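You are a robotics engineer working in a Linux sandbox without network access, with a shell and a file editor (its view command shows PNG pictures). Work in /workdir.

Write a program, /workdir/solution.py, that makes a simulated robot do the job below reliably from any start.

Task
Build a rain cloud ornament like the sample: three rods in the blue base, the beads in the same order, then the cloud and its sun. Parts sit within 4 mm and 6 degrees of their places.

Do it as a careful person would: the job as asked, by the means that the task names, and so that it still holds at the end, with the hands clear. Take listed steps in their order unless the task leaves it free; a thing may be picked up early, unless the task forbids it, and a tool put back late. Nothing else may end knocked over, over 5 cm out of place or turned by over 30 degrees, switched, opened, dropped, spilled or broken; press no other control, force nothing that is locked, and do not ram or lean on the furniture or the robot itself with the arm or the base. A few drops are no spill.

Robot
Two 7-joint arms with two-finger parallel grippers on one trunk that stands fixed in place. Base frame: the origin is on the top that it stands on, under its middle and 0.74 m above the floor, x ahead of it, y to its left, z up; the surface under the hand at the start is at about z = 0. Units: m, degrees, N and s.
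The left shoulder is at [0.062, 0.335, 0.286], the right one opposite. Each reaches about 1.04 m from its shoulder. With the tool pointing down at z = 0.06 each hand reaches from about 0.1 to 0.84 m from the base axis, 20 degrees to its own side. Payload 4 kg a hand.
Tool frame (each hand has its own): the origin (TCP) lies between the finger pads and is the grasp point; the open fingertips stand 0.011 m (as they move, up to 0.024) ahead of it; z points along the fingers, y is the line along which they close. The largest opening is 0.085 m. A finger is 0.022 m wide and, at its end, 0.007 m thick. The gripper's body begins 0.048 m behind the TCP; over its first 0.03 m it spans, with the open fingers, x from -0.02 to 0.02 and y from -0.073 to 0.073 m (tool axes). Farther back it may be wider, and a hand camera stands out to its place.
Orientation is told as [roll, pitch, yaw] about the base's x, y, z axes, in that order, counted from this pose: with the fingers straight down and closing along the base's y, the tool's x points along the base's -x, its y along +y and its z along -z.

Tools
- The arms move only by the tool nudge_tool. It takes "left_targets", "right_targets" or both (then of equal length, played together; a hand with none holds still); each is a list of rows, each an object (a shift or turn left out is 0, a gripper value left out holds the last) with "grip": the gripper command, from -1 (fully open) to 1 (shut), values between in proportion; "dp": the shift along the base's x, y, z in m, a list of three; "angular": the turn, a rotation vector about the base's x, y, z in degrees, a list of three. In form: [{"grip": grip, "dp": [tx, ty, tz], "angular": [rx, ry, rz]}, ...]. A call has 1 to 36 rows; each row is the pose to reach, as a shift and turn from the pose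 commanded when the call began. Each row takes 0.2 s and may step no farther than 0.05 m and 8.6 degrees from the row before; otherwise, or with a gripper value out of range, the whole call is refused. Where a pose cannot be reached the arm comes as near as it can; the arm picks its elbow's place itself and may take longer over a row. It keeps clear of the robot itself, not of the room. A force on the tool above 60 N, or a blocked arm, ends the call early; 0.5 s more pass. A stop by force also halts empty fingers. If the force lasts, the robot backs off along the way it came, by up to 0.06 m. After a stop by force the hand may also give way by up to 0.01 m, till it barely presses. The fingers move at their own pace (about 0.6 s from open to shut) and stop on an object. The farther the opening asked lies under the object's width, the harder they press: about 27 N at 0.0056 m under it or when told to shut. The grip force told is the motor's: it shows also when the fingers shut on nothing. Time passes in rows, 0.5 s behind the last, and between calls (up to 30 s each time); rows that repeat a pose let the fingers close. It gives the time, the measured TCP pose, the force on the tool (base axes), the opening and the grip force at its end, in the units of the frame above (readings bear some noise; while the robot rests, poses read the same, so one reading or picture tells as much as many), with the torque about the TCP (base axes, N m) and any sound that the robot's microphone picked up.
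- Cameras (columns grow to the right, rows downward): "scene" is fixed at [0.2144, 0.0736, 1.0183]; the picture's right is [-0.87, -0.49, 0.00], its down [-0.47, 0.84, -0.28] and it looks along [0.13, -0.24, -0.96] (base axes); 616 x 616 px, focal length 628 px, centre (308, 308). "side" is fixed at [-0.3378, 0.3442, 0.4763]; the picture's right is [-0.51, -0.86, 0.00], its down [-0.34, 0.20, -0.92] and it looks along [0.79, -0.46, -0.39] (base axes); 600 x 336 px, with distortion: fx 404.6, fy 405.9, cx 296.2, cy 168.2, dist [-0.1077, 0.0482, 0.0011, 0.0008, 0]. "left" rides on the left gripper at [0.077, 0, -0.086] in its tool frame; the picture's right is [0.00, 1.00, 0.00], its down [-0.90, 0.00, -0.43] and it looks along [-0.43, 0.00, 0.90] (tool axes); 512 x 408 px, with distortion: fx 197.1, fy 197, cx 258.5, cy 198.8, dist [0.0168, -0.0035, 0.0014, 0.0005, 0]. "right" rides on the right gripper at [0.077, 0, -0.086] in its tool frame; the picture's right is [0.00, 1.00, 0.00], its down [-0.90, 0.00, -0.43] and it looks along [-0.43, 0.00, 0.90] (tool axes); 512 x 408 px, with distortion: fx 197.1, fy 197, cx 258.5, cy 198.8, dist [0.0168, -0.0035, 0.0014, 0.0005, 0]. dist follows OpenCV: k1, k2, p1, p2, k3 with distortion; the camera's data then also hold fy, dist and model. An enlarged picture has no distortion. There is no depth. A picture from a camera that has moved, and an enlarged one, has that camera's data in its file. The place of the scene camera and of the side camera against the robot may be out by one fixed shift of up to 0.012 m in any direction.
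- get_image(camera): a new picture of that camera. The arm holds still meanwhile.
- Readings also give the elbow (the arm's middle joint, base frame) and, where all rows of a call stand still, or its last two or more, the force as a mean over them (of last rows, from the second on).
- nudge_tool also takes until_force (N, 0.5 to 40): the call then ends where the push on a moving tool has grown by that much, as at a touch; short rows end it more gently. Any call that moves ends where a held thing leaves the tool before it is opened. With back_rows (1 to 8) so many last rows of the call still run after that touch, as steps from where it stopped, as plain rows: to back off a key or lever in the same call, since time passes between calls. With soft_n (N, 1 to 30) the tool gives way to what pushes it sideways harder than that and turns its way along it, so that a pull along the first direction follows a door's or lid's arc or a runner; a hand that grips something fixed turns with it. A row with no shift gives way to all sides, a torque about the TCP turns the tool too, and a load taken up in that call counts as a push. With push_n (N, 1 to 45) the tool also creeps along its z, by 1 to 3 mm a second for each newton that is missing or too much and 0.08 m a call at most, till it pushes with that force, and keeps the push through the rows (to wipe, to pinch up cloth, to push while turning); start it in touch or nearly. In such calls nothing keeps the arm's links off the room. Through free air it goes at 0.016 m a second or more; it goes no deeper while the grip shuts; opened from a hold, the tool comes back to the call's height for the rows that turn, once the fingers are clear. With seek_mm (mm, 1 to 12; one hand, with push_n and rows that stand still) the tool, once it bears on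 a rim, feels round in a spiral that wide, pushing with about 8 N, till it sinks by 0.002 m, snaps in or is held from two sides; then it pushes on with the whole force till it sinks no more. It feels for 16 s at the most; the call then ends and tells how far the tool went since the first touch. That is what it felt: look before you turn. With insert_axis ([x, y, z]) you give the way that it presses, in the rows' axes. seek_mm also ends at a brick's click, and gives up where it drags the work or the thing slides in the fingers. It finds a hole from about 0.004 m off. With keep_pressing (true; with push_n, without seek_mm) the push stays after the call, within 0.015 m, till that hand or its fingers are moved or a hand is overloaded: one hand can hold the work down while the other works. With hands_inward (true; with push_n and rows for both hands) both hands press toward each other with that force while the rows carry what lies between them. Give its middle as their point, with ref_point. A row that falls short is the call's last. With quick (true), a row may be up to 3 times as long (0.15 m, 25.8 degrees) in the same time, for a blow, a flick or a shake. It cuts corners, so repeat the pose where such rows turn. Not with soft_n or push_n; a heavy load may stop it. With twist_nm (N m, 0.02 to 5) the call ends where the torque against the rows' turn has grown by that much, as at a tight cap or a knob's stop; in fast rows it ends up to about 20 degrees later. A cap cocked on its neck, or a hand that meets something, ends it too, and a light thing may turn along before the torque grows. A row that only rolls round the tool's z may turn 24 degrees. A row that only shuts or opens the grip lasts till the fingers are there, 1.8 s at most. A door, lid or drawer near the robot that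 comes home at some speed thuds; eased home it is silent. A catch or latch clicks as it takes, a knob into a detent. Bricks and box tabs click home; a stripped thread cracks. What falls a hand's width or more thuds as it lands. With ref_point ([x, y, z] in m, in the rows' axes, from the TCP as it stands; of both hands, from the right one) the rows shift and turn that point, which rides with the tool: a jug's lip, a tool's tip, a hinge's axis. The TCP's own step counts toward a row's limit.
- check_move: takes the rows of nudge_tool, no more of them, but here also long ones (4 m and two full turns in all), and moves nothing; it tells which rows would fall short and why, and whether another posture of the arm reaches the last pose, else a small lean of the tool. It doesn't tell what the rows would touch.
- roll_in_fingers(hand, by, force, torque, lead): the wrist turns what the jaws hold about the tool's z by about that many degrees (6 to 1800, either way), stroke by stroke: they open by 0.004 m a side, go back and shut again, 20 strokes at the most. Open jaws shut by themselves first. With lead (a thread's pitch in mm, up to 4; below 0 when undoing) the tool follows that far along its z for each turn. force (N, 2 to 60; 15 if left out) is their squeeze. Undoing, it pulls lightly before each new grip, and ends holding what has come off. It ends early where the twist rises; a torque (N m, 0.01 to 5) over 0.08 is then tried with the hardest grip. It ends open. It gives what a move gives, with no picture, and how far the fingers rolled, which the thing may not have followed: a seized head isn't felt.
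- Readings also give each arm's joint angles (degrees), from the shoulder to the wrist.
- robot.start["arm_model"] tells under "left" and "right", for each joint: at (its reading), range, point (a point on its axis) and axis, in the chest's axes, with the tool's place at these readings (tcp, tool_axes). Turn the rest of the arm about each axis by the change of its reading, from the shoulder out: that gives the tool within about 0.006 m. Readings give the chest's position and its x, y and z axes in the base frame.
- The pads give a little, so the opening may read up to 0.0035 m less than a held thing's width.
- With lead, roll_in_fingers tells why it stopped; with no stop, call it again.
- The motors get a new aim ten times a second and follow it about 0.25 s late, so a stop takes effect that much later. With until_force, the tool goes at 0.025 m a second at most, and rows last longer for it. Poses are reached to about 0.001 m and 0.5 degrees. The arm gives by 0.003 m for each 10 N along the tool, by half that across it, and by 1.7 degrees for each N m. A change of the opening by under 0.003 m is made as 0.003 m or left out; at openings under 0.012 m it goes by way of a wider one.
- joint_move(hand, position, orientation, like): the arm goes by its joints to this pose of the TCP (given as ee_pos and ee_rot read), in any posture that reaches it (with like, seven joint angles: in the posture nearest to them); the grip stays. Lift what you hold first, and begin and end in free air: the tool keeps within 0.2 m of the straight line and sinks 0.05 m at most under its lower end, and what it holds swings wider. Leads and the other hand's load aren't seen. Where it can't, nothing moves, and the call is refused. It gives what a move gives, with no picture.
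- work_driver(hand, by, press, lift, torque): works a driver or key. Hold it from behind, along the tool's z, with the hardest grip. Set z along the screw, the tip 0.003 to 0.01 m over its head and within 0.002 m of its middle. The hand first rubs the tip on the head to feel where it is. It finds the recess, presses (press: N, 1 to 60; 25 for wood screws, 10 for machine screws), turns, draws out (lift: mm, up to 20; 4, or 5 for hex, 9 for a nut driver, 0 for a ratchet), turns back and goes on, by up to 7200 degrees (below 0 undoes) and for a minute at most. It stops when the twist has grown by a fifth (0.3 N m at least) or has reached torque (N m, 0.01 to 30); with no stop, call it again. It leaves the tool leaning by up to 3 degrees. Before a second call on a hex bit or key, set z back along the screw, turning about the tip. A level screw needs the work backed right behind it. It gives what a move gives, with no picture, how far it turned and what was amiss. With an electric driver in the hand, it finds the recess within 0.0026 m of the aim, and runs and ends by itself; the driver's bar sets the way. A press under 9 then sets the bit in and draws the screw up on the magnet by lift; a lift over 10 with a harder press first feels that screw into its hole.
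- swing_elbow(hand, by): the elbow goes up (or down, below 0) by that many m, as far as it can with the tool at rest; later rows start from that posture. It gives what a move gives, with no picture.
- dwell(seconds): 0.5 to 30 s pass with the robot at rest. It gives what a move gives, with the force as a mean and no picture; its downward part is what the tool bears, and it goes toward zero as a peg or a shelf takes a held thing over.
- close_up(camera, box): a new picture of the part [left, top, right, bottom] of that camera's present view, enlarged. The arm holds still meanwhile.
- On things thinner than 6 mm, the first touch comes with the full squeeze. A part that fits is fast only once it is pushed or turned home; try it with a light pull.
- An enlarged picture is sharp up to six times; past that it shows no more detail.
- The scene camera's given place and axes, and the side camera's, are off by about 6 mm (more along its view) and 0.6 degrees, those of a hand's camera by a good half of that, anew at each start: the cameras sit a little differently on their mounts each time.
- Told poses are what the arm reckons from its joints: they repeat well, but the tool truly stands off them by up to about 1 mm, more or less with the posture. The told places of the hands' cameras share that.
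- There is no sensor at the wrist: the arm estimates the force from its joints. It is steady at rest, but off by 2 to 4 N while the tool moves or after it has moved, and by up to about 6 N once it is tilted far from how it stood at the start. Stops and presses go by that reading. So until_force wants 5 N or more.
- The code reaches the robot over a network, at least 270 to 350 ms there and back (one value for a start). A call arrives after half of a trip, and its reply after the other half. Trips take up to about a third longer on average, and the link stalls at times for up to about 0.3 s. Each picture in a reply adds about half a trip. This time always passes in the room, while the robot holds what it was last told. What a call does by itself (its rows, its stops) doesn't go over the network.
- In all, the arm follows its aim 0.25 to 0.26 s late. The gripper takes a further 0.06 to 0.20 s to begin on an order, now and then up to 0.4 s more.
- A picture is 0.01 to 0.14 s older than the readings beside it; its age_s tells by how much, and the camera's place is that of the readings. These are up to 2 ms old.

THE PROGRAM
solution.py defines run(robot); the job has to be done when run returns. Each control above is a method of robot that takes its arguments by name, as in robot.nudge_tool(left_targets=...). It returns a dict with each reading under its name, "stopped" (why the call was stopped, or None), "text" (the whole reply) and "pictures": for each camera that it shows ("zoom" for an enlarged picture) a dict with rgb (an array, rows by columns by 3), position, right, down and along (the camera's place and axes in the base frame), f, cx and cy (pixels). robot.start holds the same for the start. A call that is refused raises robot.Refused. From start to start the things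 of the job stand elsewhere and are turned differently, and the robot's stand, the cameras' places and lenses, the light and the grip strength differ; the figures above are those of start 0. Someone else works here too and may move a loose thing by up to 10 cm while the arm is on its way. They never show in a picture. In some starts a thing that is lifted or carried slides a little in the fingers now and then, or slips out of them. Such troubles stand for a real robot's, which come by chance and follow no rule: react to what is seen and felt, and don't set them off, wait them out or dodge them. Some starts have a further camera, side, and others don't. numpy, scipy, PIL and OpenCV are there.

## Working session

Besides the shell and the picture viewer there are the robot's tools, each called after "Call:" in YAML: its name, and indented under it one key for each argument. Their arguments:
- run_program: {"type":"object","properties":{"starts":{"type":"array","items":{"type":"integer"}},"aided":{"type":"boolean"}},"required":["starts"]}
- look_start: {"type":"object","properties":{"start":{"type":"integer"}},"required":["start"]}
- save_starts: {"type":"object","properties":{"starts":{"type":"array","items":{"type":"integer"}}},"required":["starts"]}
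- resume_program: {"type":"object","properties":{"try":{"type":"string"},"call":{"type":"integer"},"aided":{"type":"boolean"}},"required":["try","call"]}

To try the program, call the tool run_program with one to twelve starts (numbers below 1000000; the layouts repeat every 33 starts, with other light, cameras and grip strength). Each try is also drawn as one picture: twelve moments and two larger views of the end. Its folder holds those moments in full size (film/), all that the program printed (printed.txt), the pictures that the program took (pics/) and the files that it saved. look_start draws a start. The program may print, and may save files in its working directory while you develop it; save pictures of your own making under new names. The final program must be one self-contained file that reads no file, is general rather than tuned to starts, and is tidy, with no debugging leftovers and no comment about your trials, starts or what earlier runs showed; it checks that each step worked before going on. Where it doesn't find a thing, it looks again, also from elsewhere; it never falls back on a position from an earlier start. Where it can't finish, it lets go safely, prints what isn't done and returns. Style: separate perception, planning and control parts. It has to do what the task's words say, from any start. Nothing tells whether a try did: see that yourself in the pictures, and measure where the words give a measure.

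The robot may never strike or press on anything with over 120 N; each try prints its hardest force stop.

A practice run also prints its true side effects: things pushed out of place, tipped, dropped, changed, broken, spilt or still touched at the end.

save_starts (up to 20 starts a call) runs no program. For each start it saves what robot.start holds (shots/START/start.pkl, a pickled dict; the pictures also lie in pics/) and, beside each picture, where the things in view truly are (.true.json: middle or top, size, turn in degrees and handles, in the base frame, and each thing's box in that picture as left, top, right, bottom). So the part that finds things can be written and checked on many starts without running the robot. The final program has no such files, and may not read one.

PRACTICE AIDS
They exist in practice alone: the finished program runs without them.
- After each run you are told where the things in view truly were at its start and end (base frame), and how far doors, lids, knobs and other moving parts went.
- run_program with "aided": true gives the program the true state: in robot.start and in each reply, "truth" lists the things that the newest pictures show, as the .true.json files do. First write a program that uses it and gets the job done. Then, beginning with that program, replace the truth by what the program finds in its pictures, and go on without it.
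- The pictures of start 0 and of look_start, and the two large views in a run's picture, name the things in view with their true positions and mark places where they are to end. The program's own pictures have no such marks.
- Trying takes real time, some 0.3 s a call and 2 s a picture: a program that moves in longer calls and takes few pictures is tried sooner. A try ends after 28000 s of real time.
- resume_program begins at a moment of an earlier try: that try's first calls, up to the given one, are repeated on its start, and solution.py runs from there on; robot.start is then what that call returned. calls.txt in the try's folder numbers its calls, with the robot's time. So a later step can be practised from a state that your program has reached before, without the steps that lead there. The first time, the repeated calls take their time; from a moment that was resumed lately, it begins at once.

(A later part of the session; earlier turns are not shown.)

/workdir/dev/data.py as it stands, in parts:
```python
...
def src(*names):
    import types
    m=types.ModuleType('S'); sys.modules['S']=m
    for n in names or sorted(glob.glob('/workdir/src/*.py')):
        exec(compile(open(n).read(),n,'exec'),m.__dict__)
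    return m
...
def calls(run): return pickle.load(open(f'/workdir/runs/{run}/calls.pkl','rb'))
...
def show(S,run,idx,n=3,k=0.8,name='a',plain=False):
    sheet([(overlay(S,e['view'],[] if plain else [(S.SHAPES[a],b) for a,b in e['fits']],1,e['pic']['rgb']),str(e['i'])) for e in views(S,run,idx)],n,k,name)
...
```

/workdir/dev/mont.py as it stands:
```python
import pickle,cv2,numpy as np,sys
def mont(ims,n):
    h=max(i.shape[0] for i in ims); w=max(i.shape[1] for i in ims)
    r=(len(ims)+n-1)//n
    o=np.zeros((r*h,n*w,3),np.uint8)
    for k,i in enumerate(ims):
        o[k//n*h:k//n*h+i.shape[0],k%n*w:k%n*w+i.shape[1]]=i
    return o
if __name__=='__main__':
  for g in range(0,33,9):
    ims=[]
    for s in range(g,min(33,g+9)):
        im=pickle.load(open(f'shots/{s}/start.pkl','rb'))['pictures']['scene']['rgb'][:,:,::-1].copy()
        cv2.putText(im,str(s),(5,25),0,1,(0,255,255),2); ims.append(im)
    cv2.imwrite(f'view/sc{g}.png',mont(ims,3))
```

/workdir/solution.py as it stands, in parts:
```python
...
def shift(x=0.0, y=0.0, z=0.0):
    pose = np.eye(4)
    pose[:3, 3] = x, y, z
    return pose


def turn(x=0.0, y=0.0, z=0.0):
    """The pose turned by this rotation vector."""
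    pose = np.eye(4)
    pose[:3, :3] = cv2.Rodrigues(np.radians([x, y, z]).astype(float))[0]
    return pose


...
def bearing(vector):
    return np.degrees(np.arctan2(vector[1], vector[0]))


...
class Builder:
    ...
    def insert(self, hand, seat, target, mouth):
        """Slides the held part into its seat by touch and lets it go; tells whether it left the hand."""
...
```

```bash
cd /workdir && grep -E "holder|fallen|measure|sample 0.* \[\[" runs/043_start332/notes.txt | cut -c1-150 | head -120; cat dev/sheet.py; cat dev/data.py; ls runs/043_start332/pics | head -30
```

```text
[17 t=32 cpu=4]   large holder 0.71 0.72 0.79
[18 t=32 cpu=6]   in holder rod 0.61 8
[18 t=32 cpu=6]   in holder rod 0.0 0
[18 t=32 cpu=6]   in holder rod 0.0 0
[18 t=32 cpu=6]   in holder sun 0.12 31
[29 t=32 cpu=8]   near holder 0.52 379 [ 1.9 -1.   0.2]
[33 t=32 cpu=10]   in holder rod 0.0 38
[33 t=32 cpu=10]   in holder rod 0.0 38
[33 t=32 cpu=10]   in holder sun 0.11 192
[38 t=57 cpu=11]   near holder 0.34 98 [-1.  -5.4  0. ]
[50 t=82 cpu=13]   near holder 0.32 127 [ 0.1 -1.8  0. ]
[59 t=99 cpu=16]   near holder 0.67 204 [-0.8 -3.7  0.2]
[60 t=99 cpu=16]   in holder rod 0.0 0
[60 t=99 cpu=16]   in holder rod 0.0 0
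[60 t=99 cpu=16]   in holder sun 0.28 87
[63 t=108 cpu=20]   near holder 0.3 97 [-4.  -3.9  0. ]
[80 t=142 cpu=24]   near holder 0.63 118 [ 1.3 -0.7 -0. ]
[81 t=142 cpu=24]   in holder rod 0.1 35
[81 t=142 cpu=24]   in holder rod 0.0 0
[81 t=142 cpu=24]   in holder sun 0.1 196
[84 t=152 cpu=24]   near holder 0.54 243 [ 1.4 -1.5  0. ]
[85 t=152 cpu=24]   in holder rod 0.4 35
[85 t=152 cpu=24]   in holder rod 0.43 35
[85 t=152 cpu=24]   in holder sun 0.2 204
[94 t=176 cpu=36]   fallen sun 0.66 0.13 599 [ 240.1 -360.7   68. ] 175.4
[98 t=190 cpu=36]   near holder 0.71 259 [ 0.1 -7.4  0.2]
[99 t=190 cpu=36]   in holder sun 0.1 218
[107 t=211 cpu=44]   fallen sun 0.59 0.15 477 [ 246.6 -307.2   60.1] 159.3
[111 t=218 cpu=44]   near holder 0.59 274 [2.9 4.8 0. ]
[112 t=218 cpu=44]   in holder sun 0.11 194
[121 t=237 cpu=56]   fallen sun 0.68 0.18 459 [ 254.7 -333.4   72.9] 170.5
[125 t=252 cpu=56]   near holder 0.65 201 [0.3 0.4 0. ]
[126 t=252 cpu=57]   in holder sun 0.32 195
[130 t=266 cpu=57]   near holder 0.64 268 [1.5 0.6 0.1]
[131 t=266 cpu=57]   in holder sun 0.14 104
[139 t=286 cpu=62]   fallen sun 0.64 0.11 547 [ 224.8 -315.7  107.2] 149.8
[142 t=292 cpu=63]   near holder 0.65 220 [-0.4  3.3  0.1]
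[143 t=292 cpu=63]   in holder sun 0.12 97
[146 t=297 cpu=63]   near holder 0.59 220 [-0.3 -1.9  0. ]
[147 t=297 cpu=64]   in holder sun 0.16 184
[150 t=304 cpu=64]   near holder 0.55 272 [-0.4 -1.5  0. ]
[151 t=304 cpu=64]   in holder sun 0.08 214
[159 t=322 cpu=75]   fallen sun 0.73 0.14 548 [ 287.5 -394.4   65.8] 132.5
[162 t=333 cpu=75]   near holder 0.73 87 [-0.4 -5.7  0. ]
[163 t=333 cpu=76]   in holder sun 0.0 0
[182 t=392 cpu=79] sample 0.81 [['blue', 'white', 'teal'], ['teal', 'blue', 'white'], ['white', 'teal', 'blue']] -1 True
[189 t=417 cpu=79] measure base 0.94 191 [ 0.8  0.2 -0.3] z 0.1 lean 0
[193 t=426 cpu=80]   near holder 0.52 243 [ 0.4 -3.8  0.2]
[194 t=426 cpu=80] measure rod 0.2 36 [ 6.8  2.  -0. ] z 10.1 lean 0
[212 t=475 cpu=88]   near holder 0.33 87 [ 1.3 -1.8  0.1]
[220 t=497 cpu=94]   fallen sun 0.47 0.11 372 [ 263.5 -313.1   59. ] 155.2
[224 t=508 cpu=95]   near holder 0.66 201 [-0.2 -3.8  0.2]
[225 t=508 cpu=95]   in holder rod 0.29 2
[225 t=508 cpu=95]   in holder sun 0.26 78
[228 t=513 cpu=96]   near holder 0.29 98 [-0.3 -3.9  0. ]
[228 t=513 cpu=97] scan left missing ['holder', 'sun', 'rod'] 9
[231 t=521 cpu=98] scan left missing ['holder', 'sun', 'rod'] 9
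[234 t=526 cpu=100] scan right missing ['holder', 'sun', 'rod'] 9
[237 t=532 cpu=102] scan right missing ['holder', 'sun', 'rod'] 9
[240 t=540 cpu=103] scan right missing ['holder', 'sun', 'rod'] 9
import sys,glob,cv2,os
sys.path.insert(0,'/workdir/dev')
from mont import mont
# sheet.py rundir out ncols [indices...]
d=sys.argv[1]; out=sys.argv[2]; n=int(sys.argv[3])
fs=sorted(glob.glob(d+'/pics/*.png'))
if len(sys.argv)>4:
    want=[]
    for a in sys.argv[4:]:
        if '-' in a: x,y=a.split('-'); want+=list(range(int(x),int(y)+1))
        else: want.append(int(a))
    fs=[f for f in fs if int(os.path.basename(f).split('_')[0]) in want]
ims=[]
for f in fs:
    im=cv2.imread(f)
    if im.shape[0]>410 or im.shape[1]>512:
        k=min(410/im.shape[0],512/im.shape[1]); im=cv2.resize(im,None,fx=k,fy=k,interpolation=cv2.INTER_AREA)
    cv2.putText(im,os.path.basename(f)[:-4],(5,18),0,0.6,(0,255,255),2); ims.append(im)
o=mont(ims,n)
k=float(os.environ.get('K',1))
if k!=1:o=cv2.resize(o,None,fx=k,fy=k,interpolation=cv2.INTER_AREA)
cv2.imwrite('/workdir/view/'+out+'.png',o)
import pickle,glob,os,cv2,sys,numpy as np,importlib.util
sys.path.insert(0,'/workdir/dev')
from mont import mont
np.set_printoptions(precision=2,suppress=True,linewidth=200)
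KN={'ornament base':'base','raindrop bead':'bead','brass rod':'rod','plywood cloud':'cloud','plywood sun':'sun','sample ornament':'sample','rod holder':'holder','bead board':'board'}
def pics(run,tags=None):
    d=f'/workdir/runs/{run}'; c=pickle.load(open(d+'/calls.pkl','rb'))
    fs=sorted((f for f in glob.glob(d+'/pics/*.png') if not os.path.basename(f).startswith('000')),key=lambda f:int(os.path.basename(f).split('_')[0]))
    extra=len(fs)-sum(len(x['reply'].get('pictures',{})) for x in c[1:])
    out=[]; k=max(extra,0)
    for i,x in enumerate(c[1:],1):
        for name,p in x['reply'].get('pictures',{}).items():
            n={}
            for m in x['notes']: n.update(m)
            if k<len(fs) and (tags is None or n.get('tag') in tags or i in tags):
                p=dict(p,rgb=cv2.imread(fs[k])[:,:,::-1].copy()); out.append(dict(n,i=i,pic=p,truth=x['reply'].get('truth'),file=fs[k]))
            k+=1
    return out
def sheet(items,n,k=1,name='a'):
    ims=[]
    for e in items:
        im,lab=e if isinstance(e,tuple) else (e['pic']['rgb'],f"{e['i']} {e.get('tag','')}")
        im=cv2.resize(np.ascontiguousarray(im[:,:,::-1]),None,fx=k,fy=k,interpolation=cv2.INTER_AREA); cv2.putText(im,lab,(4,14),0,0.45,(0,0,255),1); ims.append(im)
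    cv2.imwrite(f'/workdir/view/{name}.png',mont(ims,n))
def src(*names):
    import types
    m=types.ModuleType('S'); sys.modules['S']=m
    for n in names or sorted(glob.glob('/workdir/src/*.py')):
        exec(compile(open(n).read(),n,'exec'),m.__dict__)
    return m
def overlay(S,view,items,k=1,raw=None):
    im=cv2.resize(np.clip(view.rgb if raw is None else raw,0,255).astype(np.uint8),None,fx=k,fy=k,interpolation=cv2.INTER_CUBIC)
    for shape,pose in items:
        p,d=S.visible_edges(shape,pose,view)
        if not len(p): continue
        px,n,db=S.drawn(view,pose,p,d); m,c=S.nearest_edges(view,px,n,db,2.5)
        for q,mm,cc in zip(px,m,c):
            cv2.circle(im,tuple(int(v) for v in ((q+.5)*k-.5)*8),8,(0,255,0) if cc>.5 and abs(mm)<1.5 else (255,0,0),-1,cv2.LINE_AA,3)
    return im
def tpose(S,t):
    c=t['centre']; return S.shift(c[0],c[1],t['foot_top_z'][0])@S.turn(z=t['yaw'])
def tru(e,kind): return [t for t in e['truth'] if KN[t['name']]==kind]
def refcam(S,s,h):
    x=pickle.load(open('/workdir/dev/mv.pkl','rb'))[s,h]; return S.Camera(S.MOUNT@S.shift(*x[:3]/1000)@S.turn(*x[3:6]),np.zeros(3))
def rect(S,view,pose,u,v,ur,vr,res,step=10,outline=None):
    U,V=np.meshgrid(np.arange(ur[0],ur[1],res),np.arange(vr[1],vr[0],-res))
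    im=S.sample_at(view.rgb,view.project(S.place(pose,(U[...,None]*np.array(u)+V[...,None]*np.array(v))/1000))).astype(np.uint8); g=im.copy()
    for a in range(int(np.ceil(ur[0]/step))*step,ur[1],step):
        x=int(round((a-ur[0])/res)); cv2.line(g,(x,0),(x,9999),(0,255,0),1)
        for i in(im,g): cv2.putText(i,str(a),(x+1,10),0,0.33,(255,0,0),1)
    for a in range(int(np.ceil(vr[0]/step))*step,vr[1],step):
        y=int(round((vr[1]-a)/res)); cv2.line(g,(0,y),(9999,y),(0,255,0),1)
        for i in(im,g): cv2.putText(i,str(a),(1,y-1),0,0.33,(255,0,0),1)
    im=cv2.addWeighted(im,0.78,g,0.22,0)
    if outline is not None:
        for p in outline: cv2.circle(im,(int((p[0]-ur[0])/res*8),int((vr[1]-p[1])/res*8)),8,(255,0,0),-1,cv2.LINE_AA,3)
    return im
def old(run,n):
    import json
    f=glob.glob(f'/workdir/runs/{run}/pics/{n:03d}_*.json')[0]; p=json.load(open(f)); p['rgb']=cv2.imread(f[:-4]+'png')[:,:,::-1].copy(); return p
def calls(run): return pickle.load(open(f'/workdir/runs/{run}/calls.pkl','rb'))
def views(S,run,idx=None):
    c=calls(run); out=[]
    for e in pics(run,idx):
        if 'mount' in e:
            e['view']=S.View(e['pic'],S.Camera(e['mount'],e['cast']),e['opening'],e['tcp']); e['fits']=[n['fit'] for n in c[e['i']]['notes'] if 'fit' in n]; out.append(e)
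    return out
def show(S,run,idx,n=3,k=0.8,name='a',plain=False):
    sheet([(overlay(S,e['view'],[] if plain else [(S.SHAPES[a],b) for a,b in e['fits']],1,e['pic']['rgb']),str(e['i'])) for e in views(S,run,idx)],n,k,name)
def shows(S,pairs,n=3,k=0.8,name='a'):
    sheet([(overlay(S,e['view'],[(S.SHAPES[a],b) for a,b in e['fits']],1,e['pic']['rgb']),f"{run} {e['i']}") for run,idx in pairs for e in views(S,run,idx)],n,k,name)
000_left.json
000_left.png
000_right.json
000_right.png
000_scene.json
000_scene.png
000_side.json
000_side.png
001_left.json
001_left.png
002_right.json
002_right.png
003_zoom.json
003_zoom.png
009_zoom.json
009_zoom.png
010_zoom.json
010_zoom.png
018_zoom.json
018_zoom.png
019_zoom.json
019_zoom.png
020_zoom.json
020_zoom.png
021_zoom.json
021_zoom.png
022_zoom.json
022_zoom.png
024_zoom.json
024_zoom.png
```

```bash
cd /workdir && sed -n 80,135p solution.py && sed -n 253,880p solution.py
```

```text
TOOL_DOWN = turn(y=180)
MOUNT = shift(0.0768, 0, -0.0864) @ turn(y=-25.48) @ turn(z=90)  # a hand's camera in its tool frame

# Every part's frame has its origin in the middle of its foot, z up and x along its length.
# The lettered front of the base looks along -y, and the cloud's slot is at its +x end.
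BASE_SIZE = np.array([150, 72, 30]) * MM
HOLES = np.array([[-42, 0, 30], [0, 0, 30], [42, 0, 30]]) * MM
HOLE_DEPTH = 24 * MM
ROD_LENGTH = 132 * MM
BEAD_HEIGHT = 27 * MM
BEAD_BELLY = 9 * MM
POCKET_DEPTH = 16 * MM
SLOT = np.array([41.9, 0, 36.1]) * MM
SLOT_DEPTH = 14 * MM
ROD_TOP = BASE_SIZE[2] - HOLE_DEPTH + ROD_LENGTH
CLOUD_SEAT = shift(z=ROD_TOP - POCKET_DEPTH)
SUN_IN_CLOUD = shift(*SLOT) @ shift(z=-SLOT_DEPTH)
BASE_IN_SAMPLE = shift(z=40 * MM)
RODS_IN_HOLDER = [shift(x * MM, 50 * MM, 10 * MM) for x in (-55, -10, 35)]
SUN_IN_HOLDER = shift(55 * MM, 5 * MM, 10 * MM)


def bead_seat(rod, level):
    return shift(*HOLES[rod]) @ shift(z=level * BEAD_HEIGHT)


# How each part can rest on a flat surface, with its middle over the origin.
RESTS = {
    "bead": [shift(), shift(z=10.4 * MM) @ turn(y=111) @ shift(z=-12.5 * MM)],
    "cloud": [shift()] + [shift(z=7.4 * MM) @ turn(x=face) @ shift(z=-29 * MM) for face in (90, -90)],
    "rod": [shift(z=3 * MM) @ turn(y=90) @ shift(z=-ROD_LENGTH / 2)],
    "sun": [shift(z=3 * MM) @ turn(x=90) @ shift(z=-39 * MM), shift()],
}
# A bead may also stay on its belly and a sun on its rim, and cloud and sun may lean on something.
ODD_RESTS = {
    "bead": [shift(z=12 * MM) @ turn(y=97) @ shift(z=-12.5 * MM)],
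    "cloud": [shift(z=25 * MM) @ turn(x=lean) @ shift(z=-29 * MM) for lean in (48, -48)],
    "sun": [shift(z=height * MM) @ tilt @ shift(z=-39 * MM) for height, tilt in (
        (19, turn(y=71)), (22, turn(x=50)), (10, turn(y=30) @ turn(x=90)), (10, turn(y=-30) @ turn(x=90)))],
}

# Rounded boxes that enclose each kind of thing: middle, half sizes, rounding (mm).
SOLIDS = {
    "base": [((0, 0, 15), (75, 36, 15), 0)],
    "rod": [((0, 0, 66), (0, 0, 63), 3)],
    "bead": [((0, 0, 12.5), (0, 0, 3.5), 12.5)],
    "cloud": [((0, 0, 18), (72.5, 7.5, 18), 0), ((-29, 0, 45), (22, 7.5, 13), 0), ((6, 0, 41), (18, 7.5, 10), 0)],
    "sun": [((0, 0, 39), (19, 3, 19), 0), ((0, 0, 10), (7, 3, 10), 0)],
    "holder": [((0, 0, 12.5), (85, 65, 12.5), 0), ((-10, 50, 20), (65, 12.5, 20), 0)],
    "board": [((0, 0, 6), (75, 75, 6), 0)] + [((x, y, 14), (0, 0, 4), 2.5)
                                              for x in (-48, 0, 48) for y in (-48, 0, 48)],
    "sample": [((0, 0, 20), (90, 50, 20), 0), ((0, 0, 55), (75, 36, 15), 2), ((0, 0, 157), (70, 10, 85), 6)],
}


@dataclass(eq=False)
def make_shapes():
    corners = [(65, 26, 0), (-65, 26, 90), (-65, -26, 180), (65, -26, 270)]
    block = prism(np.vstack([arc(x, y, 10, start, start + 90, 4) for x, y, start in corners]), 0, 30, 4)
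    rod = lathe([(0, 1.25), (2.7, 3), (129.3, 3), (132, 1.25)], 16, 2.5)
    rod_ends = rod.between(-1, 4 * MM) + rod.between(ROD_LENGTH - 4 * MM, 1)
    bead = lathe([(0, 8.4), (3.6, 11.1), (8.9, 12.5), (14.6, 11.8), (21.7, 8.7), (27, 5.45)], 24, 2.5)
    bead.creases &= bead.edges[:, 0, 2] > MM
    cloud = plate(np.vstack([arc(55.7, 18.05, 18.05, -90, 90, 19), arc(5.5, 30.4, 20.9, 16, 120, 12),
                             arc(-28.6, 33.85, 24.4, 31, 170, 16), arc(-55.8, 17.15, 17.15, 81, 270, 19)]), 14.7, 3)
    star = np.where(np.arange(21) % 2, 15.6, 21)[:, None] * arc(0, 0, 1, -60, 240, 21) + (0, 39)
    taper = np.array([np.c_[rectangle(-x, x, -y, y), np.full(4, z)] for x, y, z in ((6, 2, 0), (7, 3, 2.5))])
    sun = plate(np.vstack([[(7, 2.5), (7, 22.4)], star, [(-7, 22.4), (-7, 2.5)]]), 6, 1.5) + skin(taper, 1.5)
    slot = rim(rectangle(-7.2, 7.2, -3.1, 3.1), 0, 1).at(shift(*SLOT))
    return {
        "fingers": finger_shape(),
        "base": sum((rim(circle(x, 0, 3.2, 12), 29.2, 4) for x in HOLES[:, 0] / MM), block),
        "rod": rod + rod_ends,
        "rod tip": rod.between(ROD_LENGTH - 20 * MM, 1),
        "rod ends": rod_ends,
        "bead": bead + rim(circle(0, 0, 3.5, 16), 27, 2) + rim(circle(0, 0, 3.5, 16), -1, 2).at(turn(x=180)),
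        "cloud": cloud + slot,
        "sun": sun,
        "sun head": sun.between(SLOT_DEPTH + 3 * MM, 1),
        "board": prism(rectangle(-75, 75, -75, 75), 0, 12, 6),
        "holder": (prism(rectangle(-85, 85, -37.3, 65), 0, 24.8, 6) + prism(rectangle(-85, 85, -65, -52.3), 0, 24.8, 6)
                   + prism(rectangle(-75, 55, 38, 62), 24.8, 40, 4)).between(0.001, 1),
        "sample": prism(rectangle(-90, 90, -50, 50), 0, 40, 6) + (block + cloud.at(CLOUD_SEAT)).at(BASE_IN_SAMPLE),
    }


SHAPES = make_shapes()
HEADS = {"rod": "rod tip", "sun": "sun head"}  # what is looked for of a part that stands in a hole


def outline_points(kind, pose):
    return place(pose, SHAPES[kind].edges[::3, 0])


# ======================================================================================
# Perception
# ======================================================================================


@dataclass
class Camera:
    """What has been learnt about a hand's camera: its seat on the hand and its colour cast."""
    mount: np.ndarray
    cast: np.ndarray


def sample_at(image, pixels):
    """The image's values at pixels (rows x columns x 2); zero outside it."""
    pixels = np.clip(pixels, -9, 9999).astype(np.float32)
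    return cv2.remap(image, pixels, None, cv2.INTER_LINEAR, borderMode=cv2.BORDER_CONSTANT)


def in_the_open(eye, points, balls):
    """Which points have none of the balls (x, y, z, radius) between them and an eye."""
    rays, middles = points - eye, balls[:, :3] - eye
    along = unit(rays) @ middles.T
    hit = length(middles) ** 2 - along ** 2 < balls[:, 3] ** 2
    return ~(hit & (along > 0) & (along < length(rays)[:, None])).any(axis=1)


class View:
    """An enlarged picture from a hand's camera, with its edges and colours worked out."""

    def __init__(self, picture, camera, opening, tcp):
        told = np.eye(4)
        told[:3] = np.transpose([picture[key] for key in ("right", "down", "along", "position")])
        told[:3, :3] = Rotation.from_matrix(told[:3, :3]).as_matrix()
        self.tool, self.camera = told @ inverse(MOUNT), camera
        self.tool[:3, 3] = tcp
        self.focal, self.centre = picture["f"], np.array([picture["cx"], picture["cy"]]) - 0.5
        self.rgb = cv2.GaussianBlur(np.float32(picture["rgb"]), (0, 0), 0.9)
        self.size = np.array(self.rgb.shape[1::-1])
        self.screens = finger_balls(opening)  # what hides things from this view, in the tool frame
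        self._find_edges(self.rgb)

    def _find_edges(self, image):
        """Keeps each pixel's contrast and the direction across it, the latter at twice its angle."""
        dx, dy = (cv2.Sobel(image, -1, *order, scale=1 / 8) for order in ((1, 0), (0, 1)))
        xx, yy, xy = (dx * dx).mean(axis=2), (dy * dy).mean(axis=2), (dx * dy).mean(axis=2)
        self.contrast = np.sqrt(xx + yy)
        noise = 2 * np.median(self.contrast) + 0.5
        self.grain = np.dstack([xx - yy, 2 * xy]) / (xx + yy + noise ** 2)[..., None]
        angle = np.arctan2(2 * xy, xx - yy) / 2
        across, pixels = np.dstack([np.cos(angle), np.sin(angle)]), np.dstack(np.indices(angle.shape)[::-1])
        beside = np.maximum(sample_at(self.contrast, pixels + across), sample_at(self.contrast, pixels - across))
        self.crests = (self.contrast >= beside) & (self.contrast > noise)
        self._spread = None, None

    def spread_edges(self, blur):
        """The directions of the edges, spread over about so many pixels."""
        blur = 1.3 ** round(np.log(max(blur, 1)) / np.log(1.3))
        if self._spread[0] != blur:
            field = cv2.GaussianBlur(self.grain * self.crests[..., None], (0, 0), blur) * np.float32(2.5 * blur)
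            self._spread = blur, field / np.maximum(length(field), 1)[..., None]
        return self._spread[1]

    @property
    def pose(self):
        return self.tool @ self.camera.mount

    def project(self, points):
        local = place(inverse(self.pose), points)
        return self.centre + self.focal * local[..., :2] / np.maximum(local[..., 2:], 1e-4)

    def scale(self, point):
        """Pixels per metre at a point."""
        return self.focal / max(place(inverse(self.pose), point)[2], 0.02)

    def frames(self, points, margin=4):
        pixels = self.project(points)
        return ((pixels > margin) & (pixels < self.size - 1 - margin)).all(axis=-1)

    def shows(self, points):
        """Which points are in the picture and not hidden."""
        eye = self.camera.mount[:3, 3]
        return self.frames(points) & in_the_open(eye, place(inverse(self.tool), points), self.screens)

    def past(self, things):
        """The same view, with these things also hiding what is behind them."""
        view = copy.copy(self)
        for thing in things:
            balls = thing_balls(thing.kind, inverse(self.tool) @ thing.pose)
            near = self.frames(place(self.tool, balls[:, :3]), -0.02 * self.scale(thing.middle))
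            view.screens = np.r_[view.screens, balls[near]]
        return view

    def without_edges(self, things):
        """The same view, with the edges of these things left out of its coarse searches."""
        kept = np.uint8(self.crests)
        for thing in things:
            for pixel in self.project(place(thing.pose, visible_edges(SHAPES[thing.kind], thing.pose, self)[0])):
                cv2.circle(kept, np.int32(np.rint(pixel)), int(3 * MM * self.scale(thing.middle)) + 1, 0, -1)
        view = copy.copy(self)
        view.crests, view._spread = kept > 0, (None, None)
        return view

    def by_tint(self):
        """The same view with the edges of its yellowness, which brass has but not its gleam and shadow."""
        tones = np.log(self.rgb + 8) - np.float32(self.camera.cast)
        view = copy.copy(self)
        view._find_edges(200 * np.clip(tones[..., :2] - tones[..., 2:], 0, 0.8))
        return view

    def tones(self, points):
        """Logarithms of red, green and blue at points (rows x columns x 3), free of colour cast."""
        return np.log(sample_at(self.rgb, self.project(points)) + 8) - self.camera.cast


def visible_edges(shape, pose, view):
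    """The points and directions of the edges that a view shows of a shape at a pose."""
    points, directions, one, other = shape.edges.transpose(1, 0, 2)
    sight = unit(place(inverse(pose), view.pose[:3, 3]) - points)
    facing = np.array([(one * sight).sum(axis=1), (other * sight).sum(axis=1)])
    outline = (facing.max(axis=0) > 0) & (facing.min(axis=0) <= 0)
    seen = np.flatnonzero(outline | shape.creases & (facing.min(axis=0) > 0.1))
    seen = seen[view.shows(place(pose, points[seen]))]
    corners, first, second = shape.walls.transpose(1, 0, 2)
    normals = np.cross(first, second)
    offsets = points[seen, None] - corners
    reach = -(offsets * normals).sum(axis=2) / (sight[seen] @ normals.T + 1e-15)
    hits = offsets + reach[..., None] * sight[seen, None]
    within = [np.abs((hits * side).sum(axis=2) / length(side) ** 2 - 0.5) < 0.5 for side in (first, second)]
    seen = seen[~((reach > 0.5 * MM) & within[0] & within[1]).any(axis=1)]
    return points[seen], directions[seen]


def drawn(view, pose, points, directions):
    """Edges as a view pictures them: pixels, normals, and the normals at twice their angle."""
    pixels = view.project(place(pose, points))
    along = unit(view.project(place(pose, points + directions * 1e-4)) - pixels)
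    x, y = -along[:, 1], along[:, 0]
    return pixels, np.c_[x, y], np.c_[x * x - y * y, 2 * x * y]


def nearest_edges(view, pixels, normals, doubled, reach):
    """How far along each normal the picture has a matching edge, and how clear that is (0 to 1)."""
    steps = np.arange(-np.ceil(reach) - 1, np.ceil(reach) + 2)
    line = pixels[:, None] + steps[:, None] * normals[:, None]
    contrast = sample_at(view.contrast, line)
    clear = np.clip((sample_at(view.grain, line) * doubled[:, None]).sum(axis=2) * 2 - 0.7, 0, 1)[:, 1:-1]
    before, here, after = contrast[:, :-2], contrast[:, 1:-1], contrast[:, 2:]
    clear *= (here >= before) & (here > after)
    offsets = steps[1:-1] + np.clip(0.5 * (after - before) / np.maximum(2 * here - before - after, 1e-6), -1, 1)
    best = np.arange(len(pixels)), (clear * here ** 0.4 * np.exp(-1.5 * (offsets / reach) ** 2)).argmax(axis=1)
    return offsets[best], clear[best]


@dataclass
class Match:
    """A fitted pose, the share of the shape's edges that were found there, and how many were sought."""
    pose: np.ndarray
    quality: float = 0.0
    count: int = 0


def best_first(matches):
    """The matches that are worth a closer look."""
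    return sorted((match for match in matches if match.quality > 0.42), key=lambda match: -match.quality)


@dataclass
class Freedom:
    """How far a pose is likely to be off: shifts (mm) and turns (degrees) in the axes of a frame."""
    shifts: tuple
    turns: tuple
    frame: np.ndarray = None  # without one, the base's axes at the middle of the shape


RESTING = Freedom((50, 50, 1), (0.2, 0.2, 20))
FALLEN = Freedom((50, 50, 15), (12, 12, 20))


def best_offset(shape, pose, views, offsets, step):
    """The score of the shift, among offsets about step apart, at which a shape's edges fit best."""
    scores, count = np.zeros(len(offsets)), 0
    for view in views:
        points, directions = visible_edges(shape, pose, view)
        if len(points):
            sparse = slice(None, None, len(points) // 150 + 1)
            doubled = drawn(view, pose, points[sparse], directions[sparse])[2]
            field = view.spread_edges(0.7 * step * view.scale(pose[:3, 3]))
            found = sample_at(field, view.project(place(pose, points[sparse]) + offsets[:, None]))
            scores += (found * doubled).sum(axis=2).mean(axis=1) * len(points)
            count += len(points)
    return scores.max() / (count + 10), offsets[scores.argmax()]


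def refine(shape, guess, views, freedom, offset=(0, 0, 0), slack=2 * MM):
    """Draws a shape, from a guess shifted by offset, onto the edges within slack of it."""
    frame = shift(*place(guess, shape.edges[:, 0].mean(axis=0))) if freedom.frame is None else freedom.frame
    spread = np.r_[np.multiply(freedom.shifts, MM), freedom.turns]
    change = np.r_[offset @ frame[:3, :3], 0, 0, 0] / spread
    local = inverse(frame) @ guess

    def posed(amounts):
        return frame @ shift(*(amounts * spread)[:3]) @ turn(*(amounts * spread)[3:]) @ local

    for narrowing in (1, 1, 0.7, 0.5, 0.3, 0.15, 0, 0):
        pose, nudged = posed(change), [posed(change + nudge) for nudge in np.eye(6) * 1e-4]
        stiffness, pull, found = np.eye(6), -change, []
        for view in views:
            points, directions = visible_edges(shape, pose, view)
            if not len(points):
                continue
            scale = view.scale(place(pose, points.mean(axis=0)))
< truncated lines 306-415 >
...le = place(pose, (0, 0, 13 * MM))
    for view in views:
        ring = middle + circle(0, 0, 6 * MM, 16) @ view.pose[:3, :2].T
        seen = colours(view.tones(ring[None])[0])
        seen["white"] = ~seen["blue"] & ~seen["teal"]
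        for colour in votes:
            votes[colour] += (seen[colour] & view.shows(ring)).sum()
    return max(votes, key=votes.get)


def lettered_side(pose, views):
    """-1 or 1 for the long side of a base that bears the lettering; 0 where the views don't tell."""
    evidence = 0.0
    for side, view in itertools.product((-1, 1), views):
        face = place(pose, (grid((50, 5), 1, np.eye(3)[::2]) + (0, side * 36, 15)) * MM)
        squareness = side * unit(view.pose[:3, 3] - face.mean(axis=0)) @ pose[:3, 1]
        if squareness > 0.25 and view.shows(face).all():
            red = view.tones(face[None])[0, :, 0]
            low, high = np.percentile(red, (15, 85))
            evidence += side * squareness * np.clip((high - low - 0.4) / 0.15, -1, 1)
    return int(np.sign(evidence)) if abs(evidence) > 0.2 else 0


def locate_bead(centre, floor, views, reach, step):
    """The best match of a bead near a point, be it upright, upside down or on its side."""
    upright = shift(centre[0], centre[1], floor)
    standing, lying = Freedom((50, 50, 1), (1, 1, 0.1)), Freedom((50, 50, 1), (4, 4, 20))
    ways = [([upright], standing, 0.04), ([upright @ shift(z=BEAD_HEIGHT) @ turn(x=180)], standing, -0.04)]
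    ways += [([upright @ turn(z=yaw) @ rest for yaw in range(0, 360, 10)], lying, 0)
             for rest in RESTS["bead"][1:] + ODD_RESTS["bead"]]
    matches = [(locate(SHAPES["bead"], guesses, views, freedom, reach, step), odds) for guesses, freedom, odds in ways]
    return max(matches, key=lambda pair: pair[0].quality + pair[1])[0]


def locate_fallen(kind, spot, view):
    """The best match of a part that rests in any way, or leans on something, in front of a spot."""
    reach, step, yaws = {"rod": (66, 3, range(0, 180, 4)), "cloud": (65, 5, range(0, 360, 10)),
                         "sun": (24, 1.5, range(0, 360, 8))}[kind]
    toward = (view.pose[:3, 3] - spot) * (1, 1, 0) / (view.pose[2, 3] - spot[2])
    matches = []
    for rest in RESTS[kind] + ODD_RESTS.get(kind, []):
        foot = shift(*(spot + toward * Thing(kind, rest).middle[2]))
        match = locate(SHAPES[kind], [foot @ turn(z=yaw) @ rest for yaw in yaws], [view], FALLEN, reach * MM, step * MM)
        core = thing_balls(kind, match.pose)[:, :3]
        fitting = view.frames(core) if kind == "cloud" else colours(view.tones(core[None]))["yellow"]
        match.quality *= min(1.2 if kind == "sun" else 1, 2.5 * fitting.mean())
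        matches.append(match)
    return max(matches, key=lambda match: match.quality)


def pin_down(kind, pose, views, roll=0):
    """The exact match of a fallen part, from a rough pose, rolled about its x, and close views from two places."""
    def turned(axis, angles):
        return [swung(pose, Thing(kind, pose).middle, angle * axis) for angle in angles]

    pose = turned(pose[:3, 0], [roll])[0]
    shape, sight = SHAPES[kind], unit(Thing(kind, pose).middle - views[0].pose[:3, 3])
    guesses = turned(pose[:3, 1], range(0, 360, 5)) if kind == "sun" else turned(UP, np.arange(-15, 16, 1.5))
    pose = locate(shape, guesses, views[:1], FALLEN, 0.024, 1.2 * MM, views[0].tool[:3, :2].T).pose
    along = pose[:3, 0 if kind == "cloud" else 2]
    across = pose[:3, 0] if kind == "sun" else unit(np.cross(sight, along))
    pose = locate(shape, turned(across, range(-28, 29, 4)), views, FALLEN,
                  (0.04, 0.05 * (kind == "rod")), 1.2 * MM, np.array([sight, along])).pose
    return max((refine(shape, guess, views, FALLEN, (5 * depth * sight + 1.5 * slide * along) * MM, 1.5 * MM)
                for guess in turned(across, (-4, 0, 4)) for depth in (-1, 0, 1) for slide in (-1, 0, 1)),
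               key=lambda match: match.quality)


def crosswise(load):
    """Whether a load is a rod held across the fingers, where the camera can't see it swing."""
    return load.kind == "rod" and abs(load.pose[2, 2]) < 0.75


def locate_held(load, views, sag):
    """The match, in the tool frame, of a held thing that may have turned, and slid down by sag or more."""
    shape, slide, aside, swing, tips = {"bead": ("bead", 8, 5, 15, (-8, 0, 8)), "cloud": ("cloud", 12, 5, 10, (0,)),
                                        "rod": ("rod ends", 10, 0.3, 0.2 if crosswise(load) else 9, (0,)),
                                        "sun": ("sun", 12, 5, 10, (0,))}[load.kind]
    tool = views[-1].tool
    for view in views:
        view.tool = tool  # the load rides with the camera; only the background differs
    downhill = turn(y=bearing(-tool[2, [2, 0]]))
    pivot = tool @ shift(*(load.middle + (0, 0, 0.012)) / 2) @ downhill
    guesses = [pivot @ turn(tip, angle) @ shift(z=sag + slide * 0.6 * MM) @ inverse(pivot) @ tool @ load.pose
               for angle in np.linspace(-swing, swing, 27 // len(tips)) for tip in tips]
    squareness = 0.5 + max(tips) / 2
    freedom = Freedom((aside, 1, 20), (squareness, swing / 3, squareness), pivot)
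    match = locate(SHAPES[shape], guesses, views, freedom, (aside * MM, slide * MM), 0.7 * MM, pivot[:3, [0, 2]].T)
    if load.kind == "bead" and match.quality < 0.7:  # it can also roll between the pads
        guesses = [swung(match.pose, pivot[:3, 3], spin) for spin in grid(8, 8, pivot[:3, :2].T)]
        match = max(match, locate(SHAPES[shape], guesses, views, freedom, 3 * MM, 0.7 * MM, pivot[:3, :3].T),
                    key=lambda found: found.quality)
    if load.kind == "cloud" and match.quality < 0.6:  # its weight can swing it far about the pads
        pads = tool @ shift(z=0.012)
        guesses = [swung(tool @ load.pose, pads[:3, 3], spin) for spin in grid(60, 2, pads[None, :3, 1])]
        far = locate(SHAPES[shape], guesses, views, Freedom((10, 1, 10), (3, 3, 3), pads), 0.012, MM, pads[:3, ::2].T)
        match = far if far.quality > match.quality + 0.1 else match
    match.pose = inverse(tool) @ match.pose
    return match


SUPPORTS = ("board", "holder", "base")


class Scene:
    """What is known of the table: its things, the robot's fixed parts and the room's outline."""

    # Colour, height and half sizes (mm) by which each large thing shows in the table plan.
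    PATCHES = {"sample": ("blue", 60, (75, 36)), "base": ("blue", 22, (75, 36)), "holder": ("warm", 18, (85, 65)),
               "board": ("warm", 9, (75, 75)), "cloud": ("warm", 42, (62, 6))}
    COUNTS = {"sample": 1, "base": 1, "holder": 1, "board": 1, "cloud": 1, "sun": 1, "rod": 3, "bead": 9}

    def __init__(self, fixed, open_points):
        self.fixed, self.things, self.open_points = fixed, [], open_points

    def all(self, *kinds):
        return [thing for thing in self.things if thing.kind in kinds]

    def one(self, kind):
        return next(iter(self.all(kind)), None)

    def loose(self, kind, colour=None):
        return [thing for thing in self.all(kind) if thing.seat is None and colour in (None, thing.colour)]

    def near(self, point, kinds, distance):
        """The things of some kinds, but for fitted parts, within a distance of a point; nearest first."""
        gaps = {thing: Room(thing_solids([thing]), NO_WALLS).gaps(point[None, None], 0.0)[0]
                for thing in self.all(*kinds) if thing.seat is None}
        return [thing for thing in sorted(gaps, key=gaps.get) if gaps[thing] < distance]

    def forget(self, thing):
        """Drops a thing, and what rests on it, from what is known."""
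        riders = [part for part in self.all("bead", "rod", "sun") if part.seat is None
                  and thing in self.near(part.pose[:3, 3], SUPPORTS, 0.01)]
        self.things = [other for other in self.things if other is not thing and other not in riders]

    def add(self, thing):
        """Takes in a thing. Beads that were placed without knowing that it may bear them are dropped."""
        self.things.append(thing)
        for bead in self.loose("bead"):
            if thing in self.near(bead.middle, SUPPORTS, 0.012):
                self.forget(bead)
        self.update(thing, thing.pose)
        self.widen(place(thing.pose, SHAPES[thing.kind].edges[::5, 0])[:, :2])

    def update(self, thing, pose):
        """Moves a thing, and the parts fitted to it."""
        thing.pose = pose
        if thing.lean > 45 and thing.kind != "bead":
            self._settle(thing)
        for part in self.fitted() if thing.kind == "base" else ():
            part.pose = pose @ part.seat

    def _settle(self, thing):
        """Levels a lying thing that is close to its floor all over, and keeps it from sinking in."""
        def heights():
            balls = thing_balls(thing.kind, thing.pose)
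            return balls[:, 2] - balls[:, 3] - self.floor(balls[:, :3])

        if np.abs(heights()).max() < 5 * MM:
            along, normal = thing.pose[:3, 2], thing.pose[:3, 1]
            top = UP - along * along[2] if thing.kind == "rod" else normal * np.sign(normal[2])
            thing.pose = swung(thing.pose, thing.middle, np.degrees(np.cross(top, UP)))
            thing.pose = raised(thing.pose, -heights().min())
        thing.pose = raised(thing.pose, np.clip(-heights().min(), 0, 4 * MM))

    def widen(self, points):
        self.open_points = cv2.convexHull(np.float32(np.r_[self.open_points, points]))[:, 0]

    def map_table(self, views):
        """Widens the open area by what these views show of the table."""
        for view in views * 2:
            self.widen(open_table(view, self.table_points()))

    def table_points(self):
        return PLAN[::3, ::3][self.on_table(PLAN[::3, ::3], -0.04)]

    def room(self, without=(), extra=(), leeway=0.0):
        """Walls are taken to rise wherever the open table ends, except at the robot's own back."""
        walls = outline(self.open_points)
        walls[:, 2] += leeway + 0.15 * (walls[:, 0] < -0.5)
        solids = thing_solids([thing for thing in self.things if thing not in without])
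        return Room(self.fixed + solids + list(extra), walls)

    def floor(self, points):
        """The height of what a loose thing would rest on at each point."""
        height = np.zeros(np.shape(points)[:-1])
        for pose, half, rounding in thing_solids(self.all(*SUPPORTS)):
            if not rounding:
                over = (np.abs(place(inverse(pose), points))[..., :2] < half[:2]).all(axis=-1)
                height = np.maximum(height, over * (pose[2, 3] + half[2]))
        return height

    def on_table(self, points, margin):
        sides = outline(self.open_points)
        return (points[..., :2] @ sides[:, :2].T < sides[:, 2] + margin).all(axis=-1)

    def in_sight(self, point, view, without=()):
        """Whether a point is in a view with nothing known in front of it."""
        sight = np.linspace(point, view.pose[:3, 3], 80)[None]
        return view.shows(point[None])[0] and self.room(without, leeway=1).gaps(sight, 0.0)[0] > 2 * MM

    def round_spots(self, views):
        """The middles of whatever looks like a bead and is nothing known, likeliest first."""
        cells = np.dstack(np.meshgrid(*[np.arange(PLAN[0, 0, k], PLAN[-1, -1, k], CELL / 2) for k in (0, 1)], 0.0))
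        cells[..., 2] = self.floor(cells) + 12 * MM
        on_table, roundness = self.on_table(cells, 0.15), np.zeros(cells.shape[:2])
        for view in views:
            framed = view.frames(cells) & on_table
            roundness[framed] = np.maximum(roundness[framed], ball_scores(view, cells[framed], 12.4 * MM))
        spots = [cells[cell] for cell in peaks(roundness, 0.42, 4)[:60]]
        return [spot for spot in spots if any(self.in_sight(spot, view) for view in views)]

    def large_spots(self, kind, views):
        """Rough matches for a large thing that stands on the table, best first."""
        colour, height, half_sizes = self.PATCHES[kind]
        spots = [patch for patch in patches(plan_share(views, colour, height * MM), np.multiply(half_sizes, MM))
                 if not self.near(patch[:3, 3], self.PATCHES, 5 * MM)
                 and any(self.in_sight(place(patch, (0, 0, height * MM)), view, self.fitted()) for view in views)]
        matches = [locate(SHAPES[kind], [spot @ turn(z=flip + yaw) for flip in (0, 180) for yaw in range(-9, 10, 3)],
                          views, RESTING, 0.021, 3 * MM) for spot in spots[:5]]
        return best_first(match for match in matches if not self.near(match.pose[:3, 3], self.PATCHES, 5 * MM))

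    def fallen_spots(self, kind, views):
        """Rough matches, best first, for a fallen part: it is sought where edges of nothing known gather."""
        cells, matches = PLAN + (self.floor(PLAN)[..., None] + 6 * MM) * UP, []
        for view in (view.without_edges(self.things) for view in views):
            marks = view.crests * np.minimum(view.contrast / 12, 1) ** 2
            if kind != "cloud":
                marks *= ndimage.binary_dilation(colours(np.log(view.rgb + 8) - view.camera.cast)["yellow"])
            density = sample_at(cv2.GaussianBlur(marks, (0, 0), 14), view.project(cells)) * self.on_table(cells, 0.0)
            spots = [cells[cell] for cell in peaks(density, 0.008, 9) if self.in_sight(cells[cell], view)]
            matches += [locate_fallen(kind, spot, view) for spot in spots[:3]]
        return best_first(match for match in matches if not self.near(Thing(kind, match.pose).middle, ["sample"], MM))

    def fitted(self):
        return [thing for thing in self.things if thing.seat is not None]


def ball_scores(view, centres, radius):
    """How well the outline of a ball at each centre lies on the edges of a view."""
    if not len(centres):
        return np.zeros(0)
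    sight = unit(centres - view.pose[:3, 3])
    down = unit(np.cross(sight, view.pose[:3, 0]))
    right = np.cross(down, sight)
    field, scores = view.spread_edges(1.7), np.zeros(len(centres))
    for x, y in circle(0, 0, 1, 14):
        pixels = np.clip(np.rint(view.project(centres + radius * (x * right + y * down))), 0, view.size - 1).astype(int)
        scores += field[pixels[:, 1], pixels[:, 0]] @ (x * x - y * y, 2 * x * y)
    return scores / 14


def calibrate(view):
    """Sets a camera's seat on its hand from a view of the open fingers; tells whether that worked."""
    camera = view.pose
    view.screens = view.screens[:0]
    guesses = [shift(*(camera[:3, 2] * depth)) @ view.tool for depth in np.arange(-14, 15, 2) * MM]
    match = locate(SHAPES["fingers"], guesses, [view], Freedom((5, 5, 7), (0.5, 0.5, 0.5), camera),
                   0.012, 0.8 * MM, camera[:3, :2].T)
    if match.quality > 0.6:
        view.camera.mount = inverse(match.pose) @ camera
    return match.quality > 0.6


# ======================================================================================
# Planning
# ======================================================================================
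```

```bash
cd /workdir && md5sum solution.py && cat > /tmp/h1.py <<'E'
import sys; sys.path.insert(0,'/workdir/dev')
from data import *
S=src(); run='043_start332'
c=calls(run)
for n in c[17]['notes']:
    if 'fit' in n: print(n['fit'][0], n['fit'][1][:3,3]*1000, S.bearing(n['fit'][1][:3,0]))
true=S.shift(0.249,-0.325,0)@S.turn(z=-98)@S.shift(0.010,-0.050,0)
print('true',true[:3,3]*1000)
show(S,run,[17,18,29,33,84,194],3,0.9)
E
python /tmp/h1.py
```

```text
ccf75f2a658ad93825220324d63bcef5  solution.py
holder [ 198.92 -309.63    0.24] -98.23285226722805
true [ 198.09 -327.94    0.  ]
```

View /workdir/view/a.png

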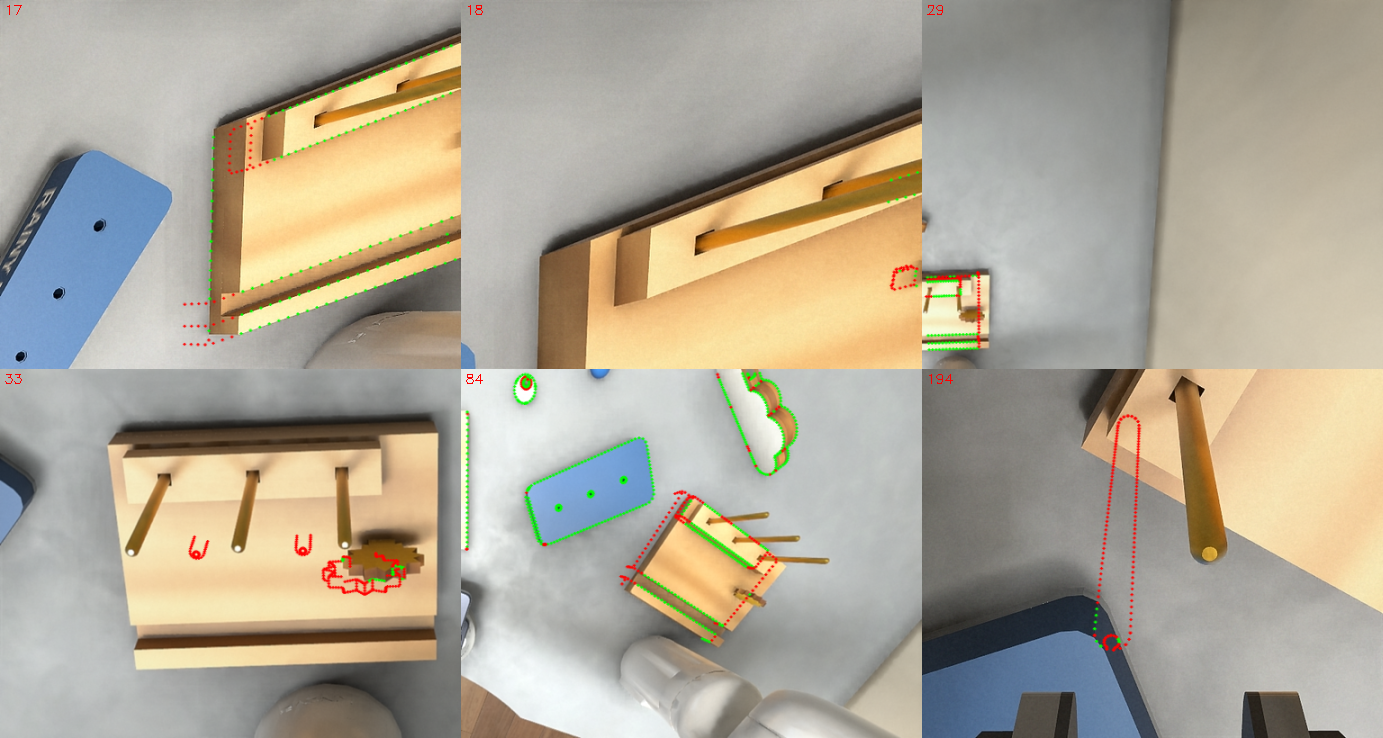

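```bash
cd /workdir && sed -n 500,526p solution.py && sed -n '/    def view(self, box)/,/^class Arms/p' src/30_control.py && ls -d runs/*/calls.pkl | wc -l && ls -d runs/*/calls.pkl | sed 's/runs.//;s/_start.*//' | uniq -c | tr '\n' ' ' ; nproc; grep -n "lookout.search\|\.recheck(" src/*.py
```

```text
                continue
            scale = view.scale(place(pose, points.mean(axis=0)))
            reach = 1.5 + scale * (0.2 * MM + slack * narrowing)
            pixels, normals, doubled = drawn(view, pose, points, directions)
            misses, clear = nearest_edges(view, pixels, normals, doubled, reach)
            slopes = ((view.project([place(p, points) for p in nudged]) - pixels) * normals).sum(axis=2) / 1e-4
            weights = clear / (1 + (2.5 * misses / reach) ** 2) * min(1, 80 / len(points)) * (2 / reach)
            stiffness, pull = stiffness + (slopes * weights) @ slopes.T, pull + slopes @ (weights * misses)
            found += list(clear * np.exp(-(misses / reach * 1.3) ** 4))
        change = change + np.linalg.solve(stiffness, pull)
    return Match(posed(change), np.sum(found) / (len(found) + 5), len(found))


def grid(reach, step, axes=np.eye(3)[:2]):
    """Offsets about step apart along some axes, out to reach (one value, or one for each axis)."""
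    spans = [np.arange(-round(r / step), round(r / step) + 1) * step for r in np.broadcast_to(reach, len(axes))]
    return np.array(list(itertools.product(*spans))) @ axes


def locate(shape, guesses, views, freedom, reach, step, axes=np.eye(3)[:2]):
    """The best match of a shape within reach of any of the guessed poses."""
    offsets = grid(reach, step, axes)
    tries = sorted(((*best_offset(shape, guess, views, offsets, step), guess) for guess in guesses),
                   key=lambda attempt: -attempt[0])
    return max((refine(shape, guess, views, freedom, offset, step) for _, offset, guess in tries[:4]),
               key=lambda match: match.quality)

    def view(self, box):
        """A view of a part of the camera's picture. Later moves count from the pose that it tells."""
        picture = self.robot.close_up(camera=self.name, box=[int(edge) for edge in box])["pictures"]["zoom"]
        view = View(picture, self.camera, self.opening, self.pose[:3, 3])
        note(hand=self.name, tcp=self.pose[:3, 3], opening=self.opening, mount=self.camera.mount, cast=self.camera.cast)  # DEV
        self.aim = view.tool
        return view

    def view_of(self, points, margin):
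        """A view enlarged to just hold some points and a margin around them."""
        local = place(inverse(self.pose @ self.camera.mount), np.reshape(points, (-1, 3)))
        scales = self.lens["f"] / np.maximum(local[:, 2:], 0.03)
        size = np.array(self.lens["rgb"].shape[1::-1])
        pixels = np.clip(local[:, :2] * scales + (self.lens["cx"], self.lens["cy"]), 0, size)
        low, high = (pixels - margin * scales).min(axis=0), (pixels + margin * scales).max(axis=0)
        half = np.clip(((high - low) / size).max(), 1 / 6, 1) * size / 2
        middle = np.clip((low + high) / 2, half, size - half)
        return self.view([*(middle - half), *(middle + half)])

    def view_of_load(self):
        return self.view_of(outline_points(self.load.kind, self.pose @ self.load.pose), 0.012)

    def would_see(self, poses, points):
        """For each tool pose, the share of the points that the camera would see past fingers and load."""
        balls = np.r_[finger_balls(self.opening), thing_balls(self.load.kind, self.load.pose)]
        field = 0.46 * np.array(self.lens["rgb"].shape[1::-1]) / self.lens["f"]
        shares = []
        for pose in poses:
            local = place(inverse(pose @ self.camera.mount), points)
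            framed = (np.abs(local[:, :2]) < field * local[:, 2:]).all(axis=1)
            shares.append((framed & in_the_open(self.camera.mount[:3, 3], place(inverse(pose), points), balls)).mean())
        return np.array(shares)

    def panorama(self):
        """Two overlapping views of all that the camera sees beyond the fingers."""
        height, width = self.lens["rgb"].shape[:2]
        return [self.view([left * width, 0, (left + 0.53) * width, 0.53 * height]) for left in (0, 0.47)]


class Arms:
178
      8 007       2 008       6 009       8 010       8 011       6 012       3 013       4 014       6 015      10 016       1 017      10 018       6 019       4 020       1 021       1 022      11 023      11 024      11 025       8 026       4 027       3 028       1 029       1 030      11 031      12 032      11 033       1 034       1 035       1 036       1 037       1 038       4 039       1 043 2
src/40_job.py:77:        self.recheck([thing for thing in self.scene.all("bead", *Scene.PATCHES) if thing.seat is None], views)
src/40_job.py:238:            for thing, pose in self.recheck(near, [view]).items():
src/40_job.py:339:            self.lookout.search(Scene.COUNTS)
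src/40_job.py:374:                    self.lookout.search([] if hand or self.scene.loose(seat.kind, seat.colour) else [seat.kind], spot)
src/40_job.py:407:            self.lookout.search(["base"], around)
```

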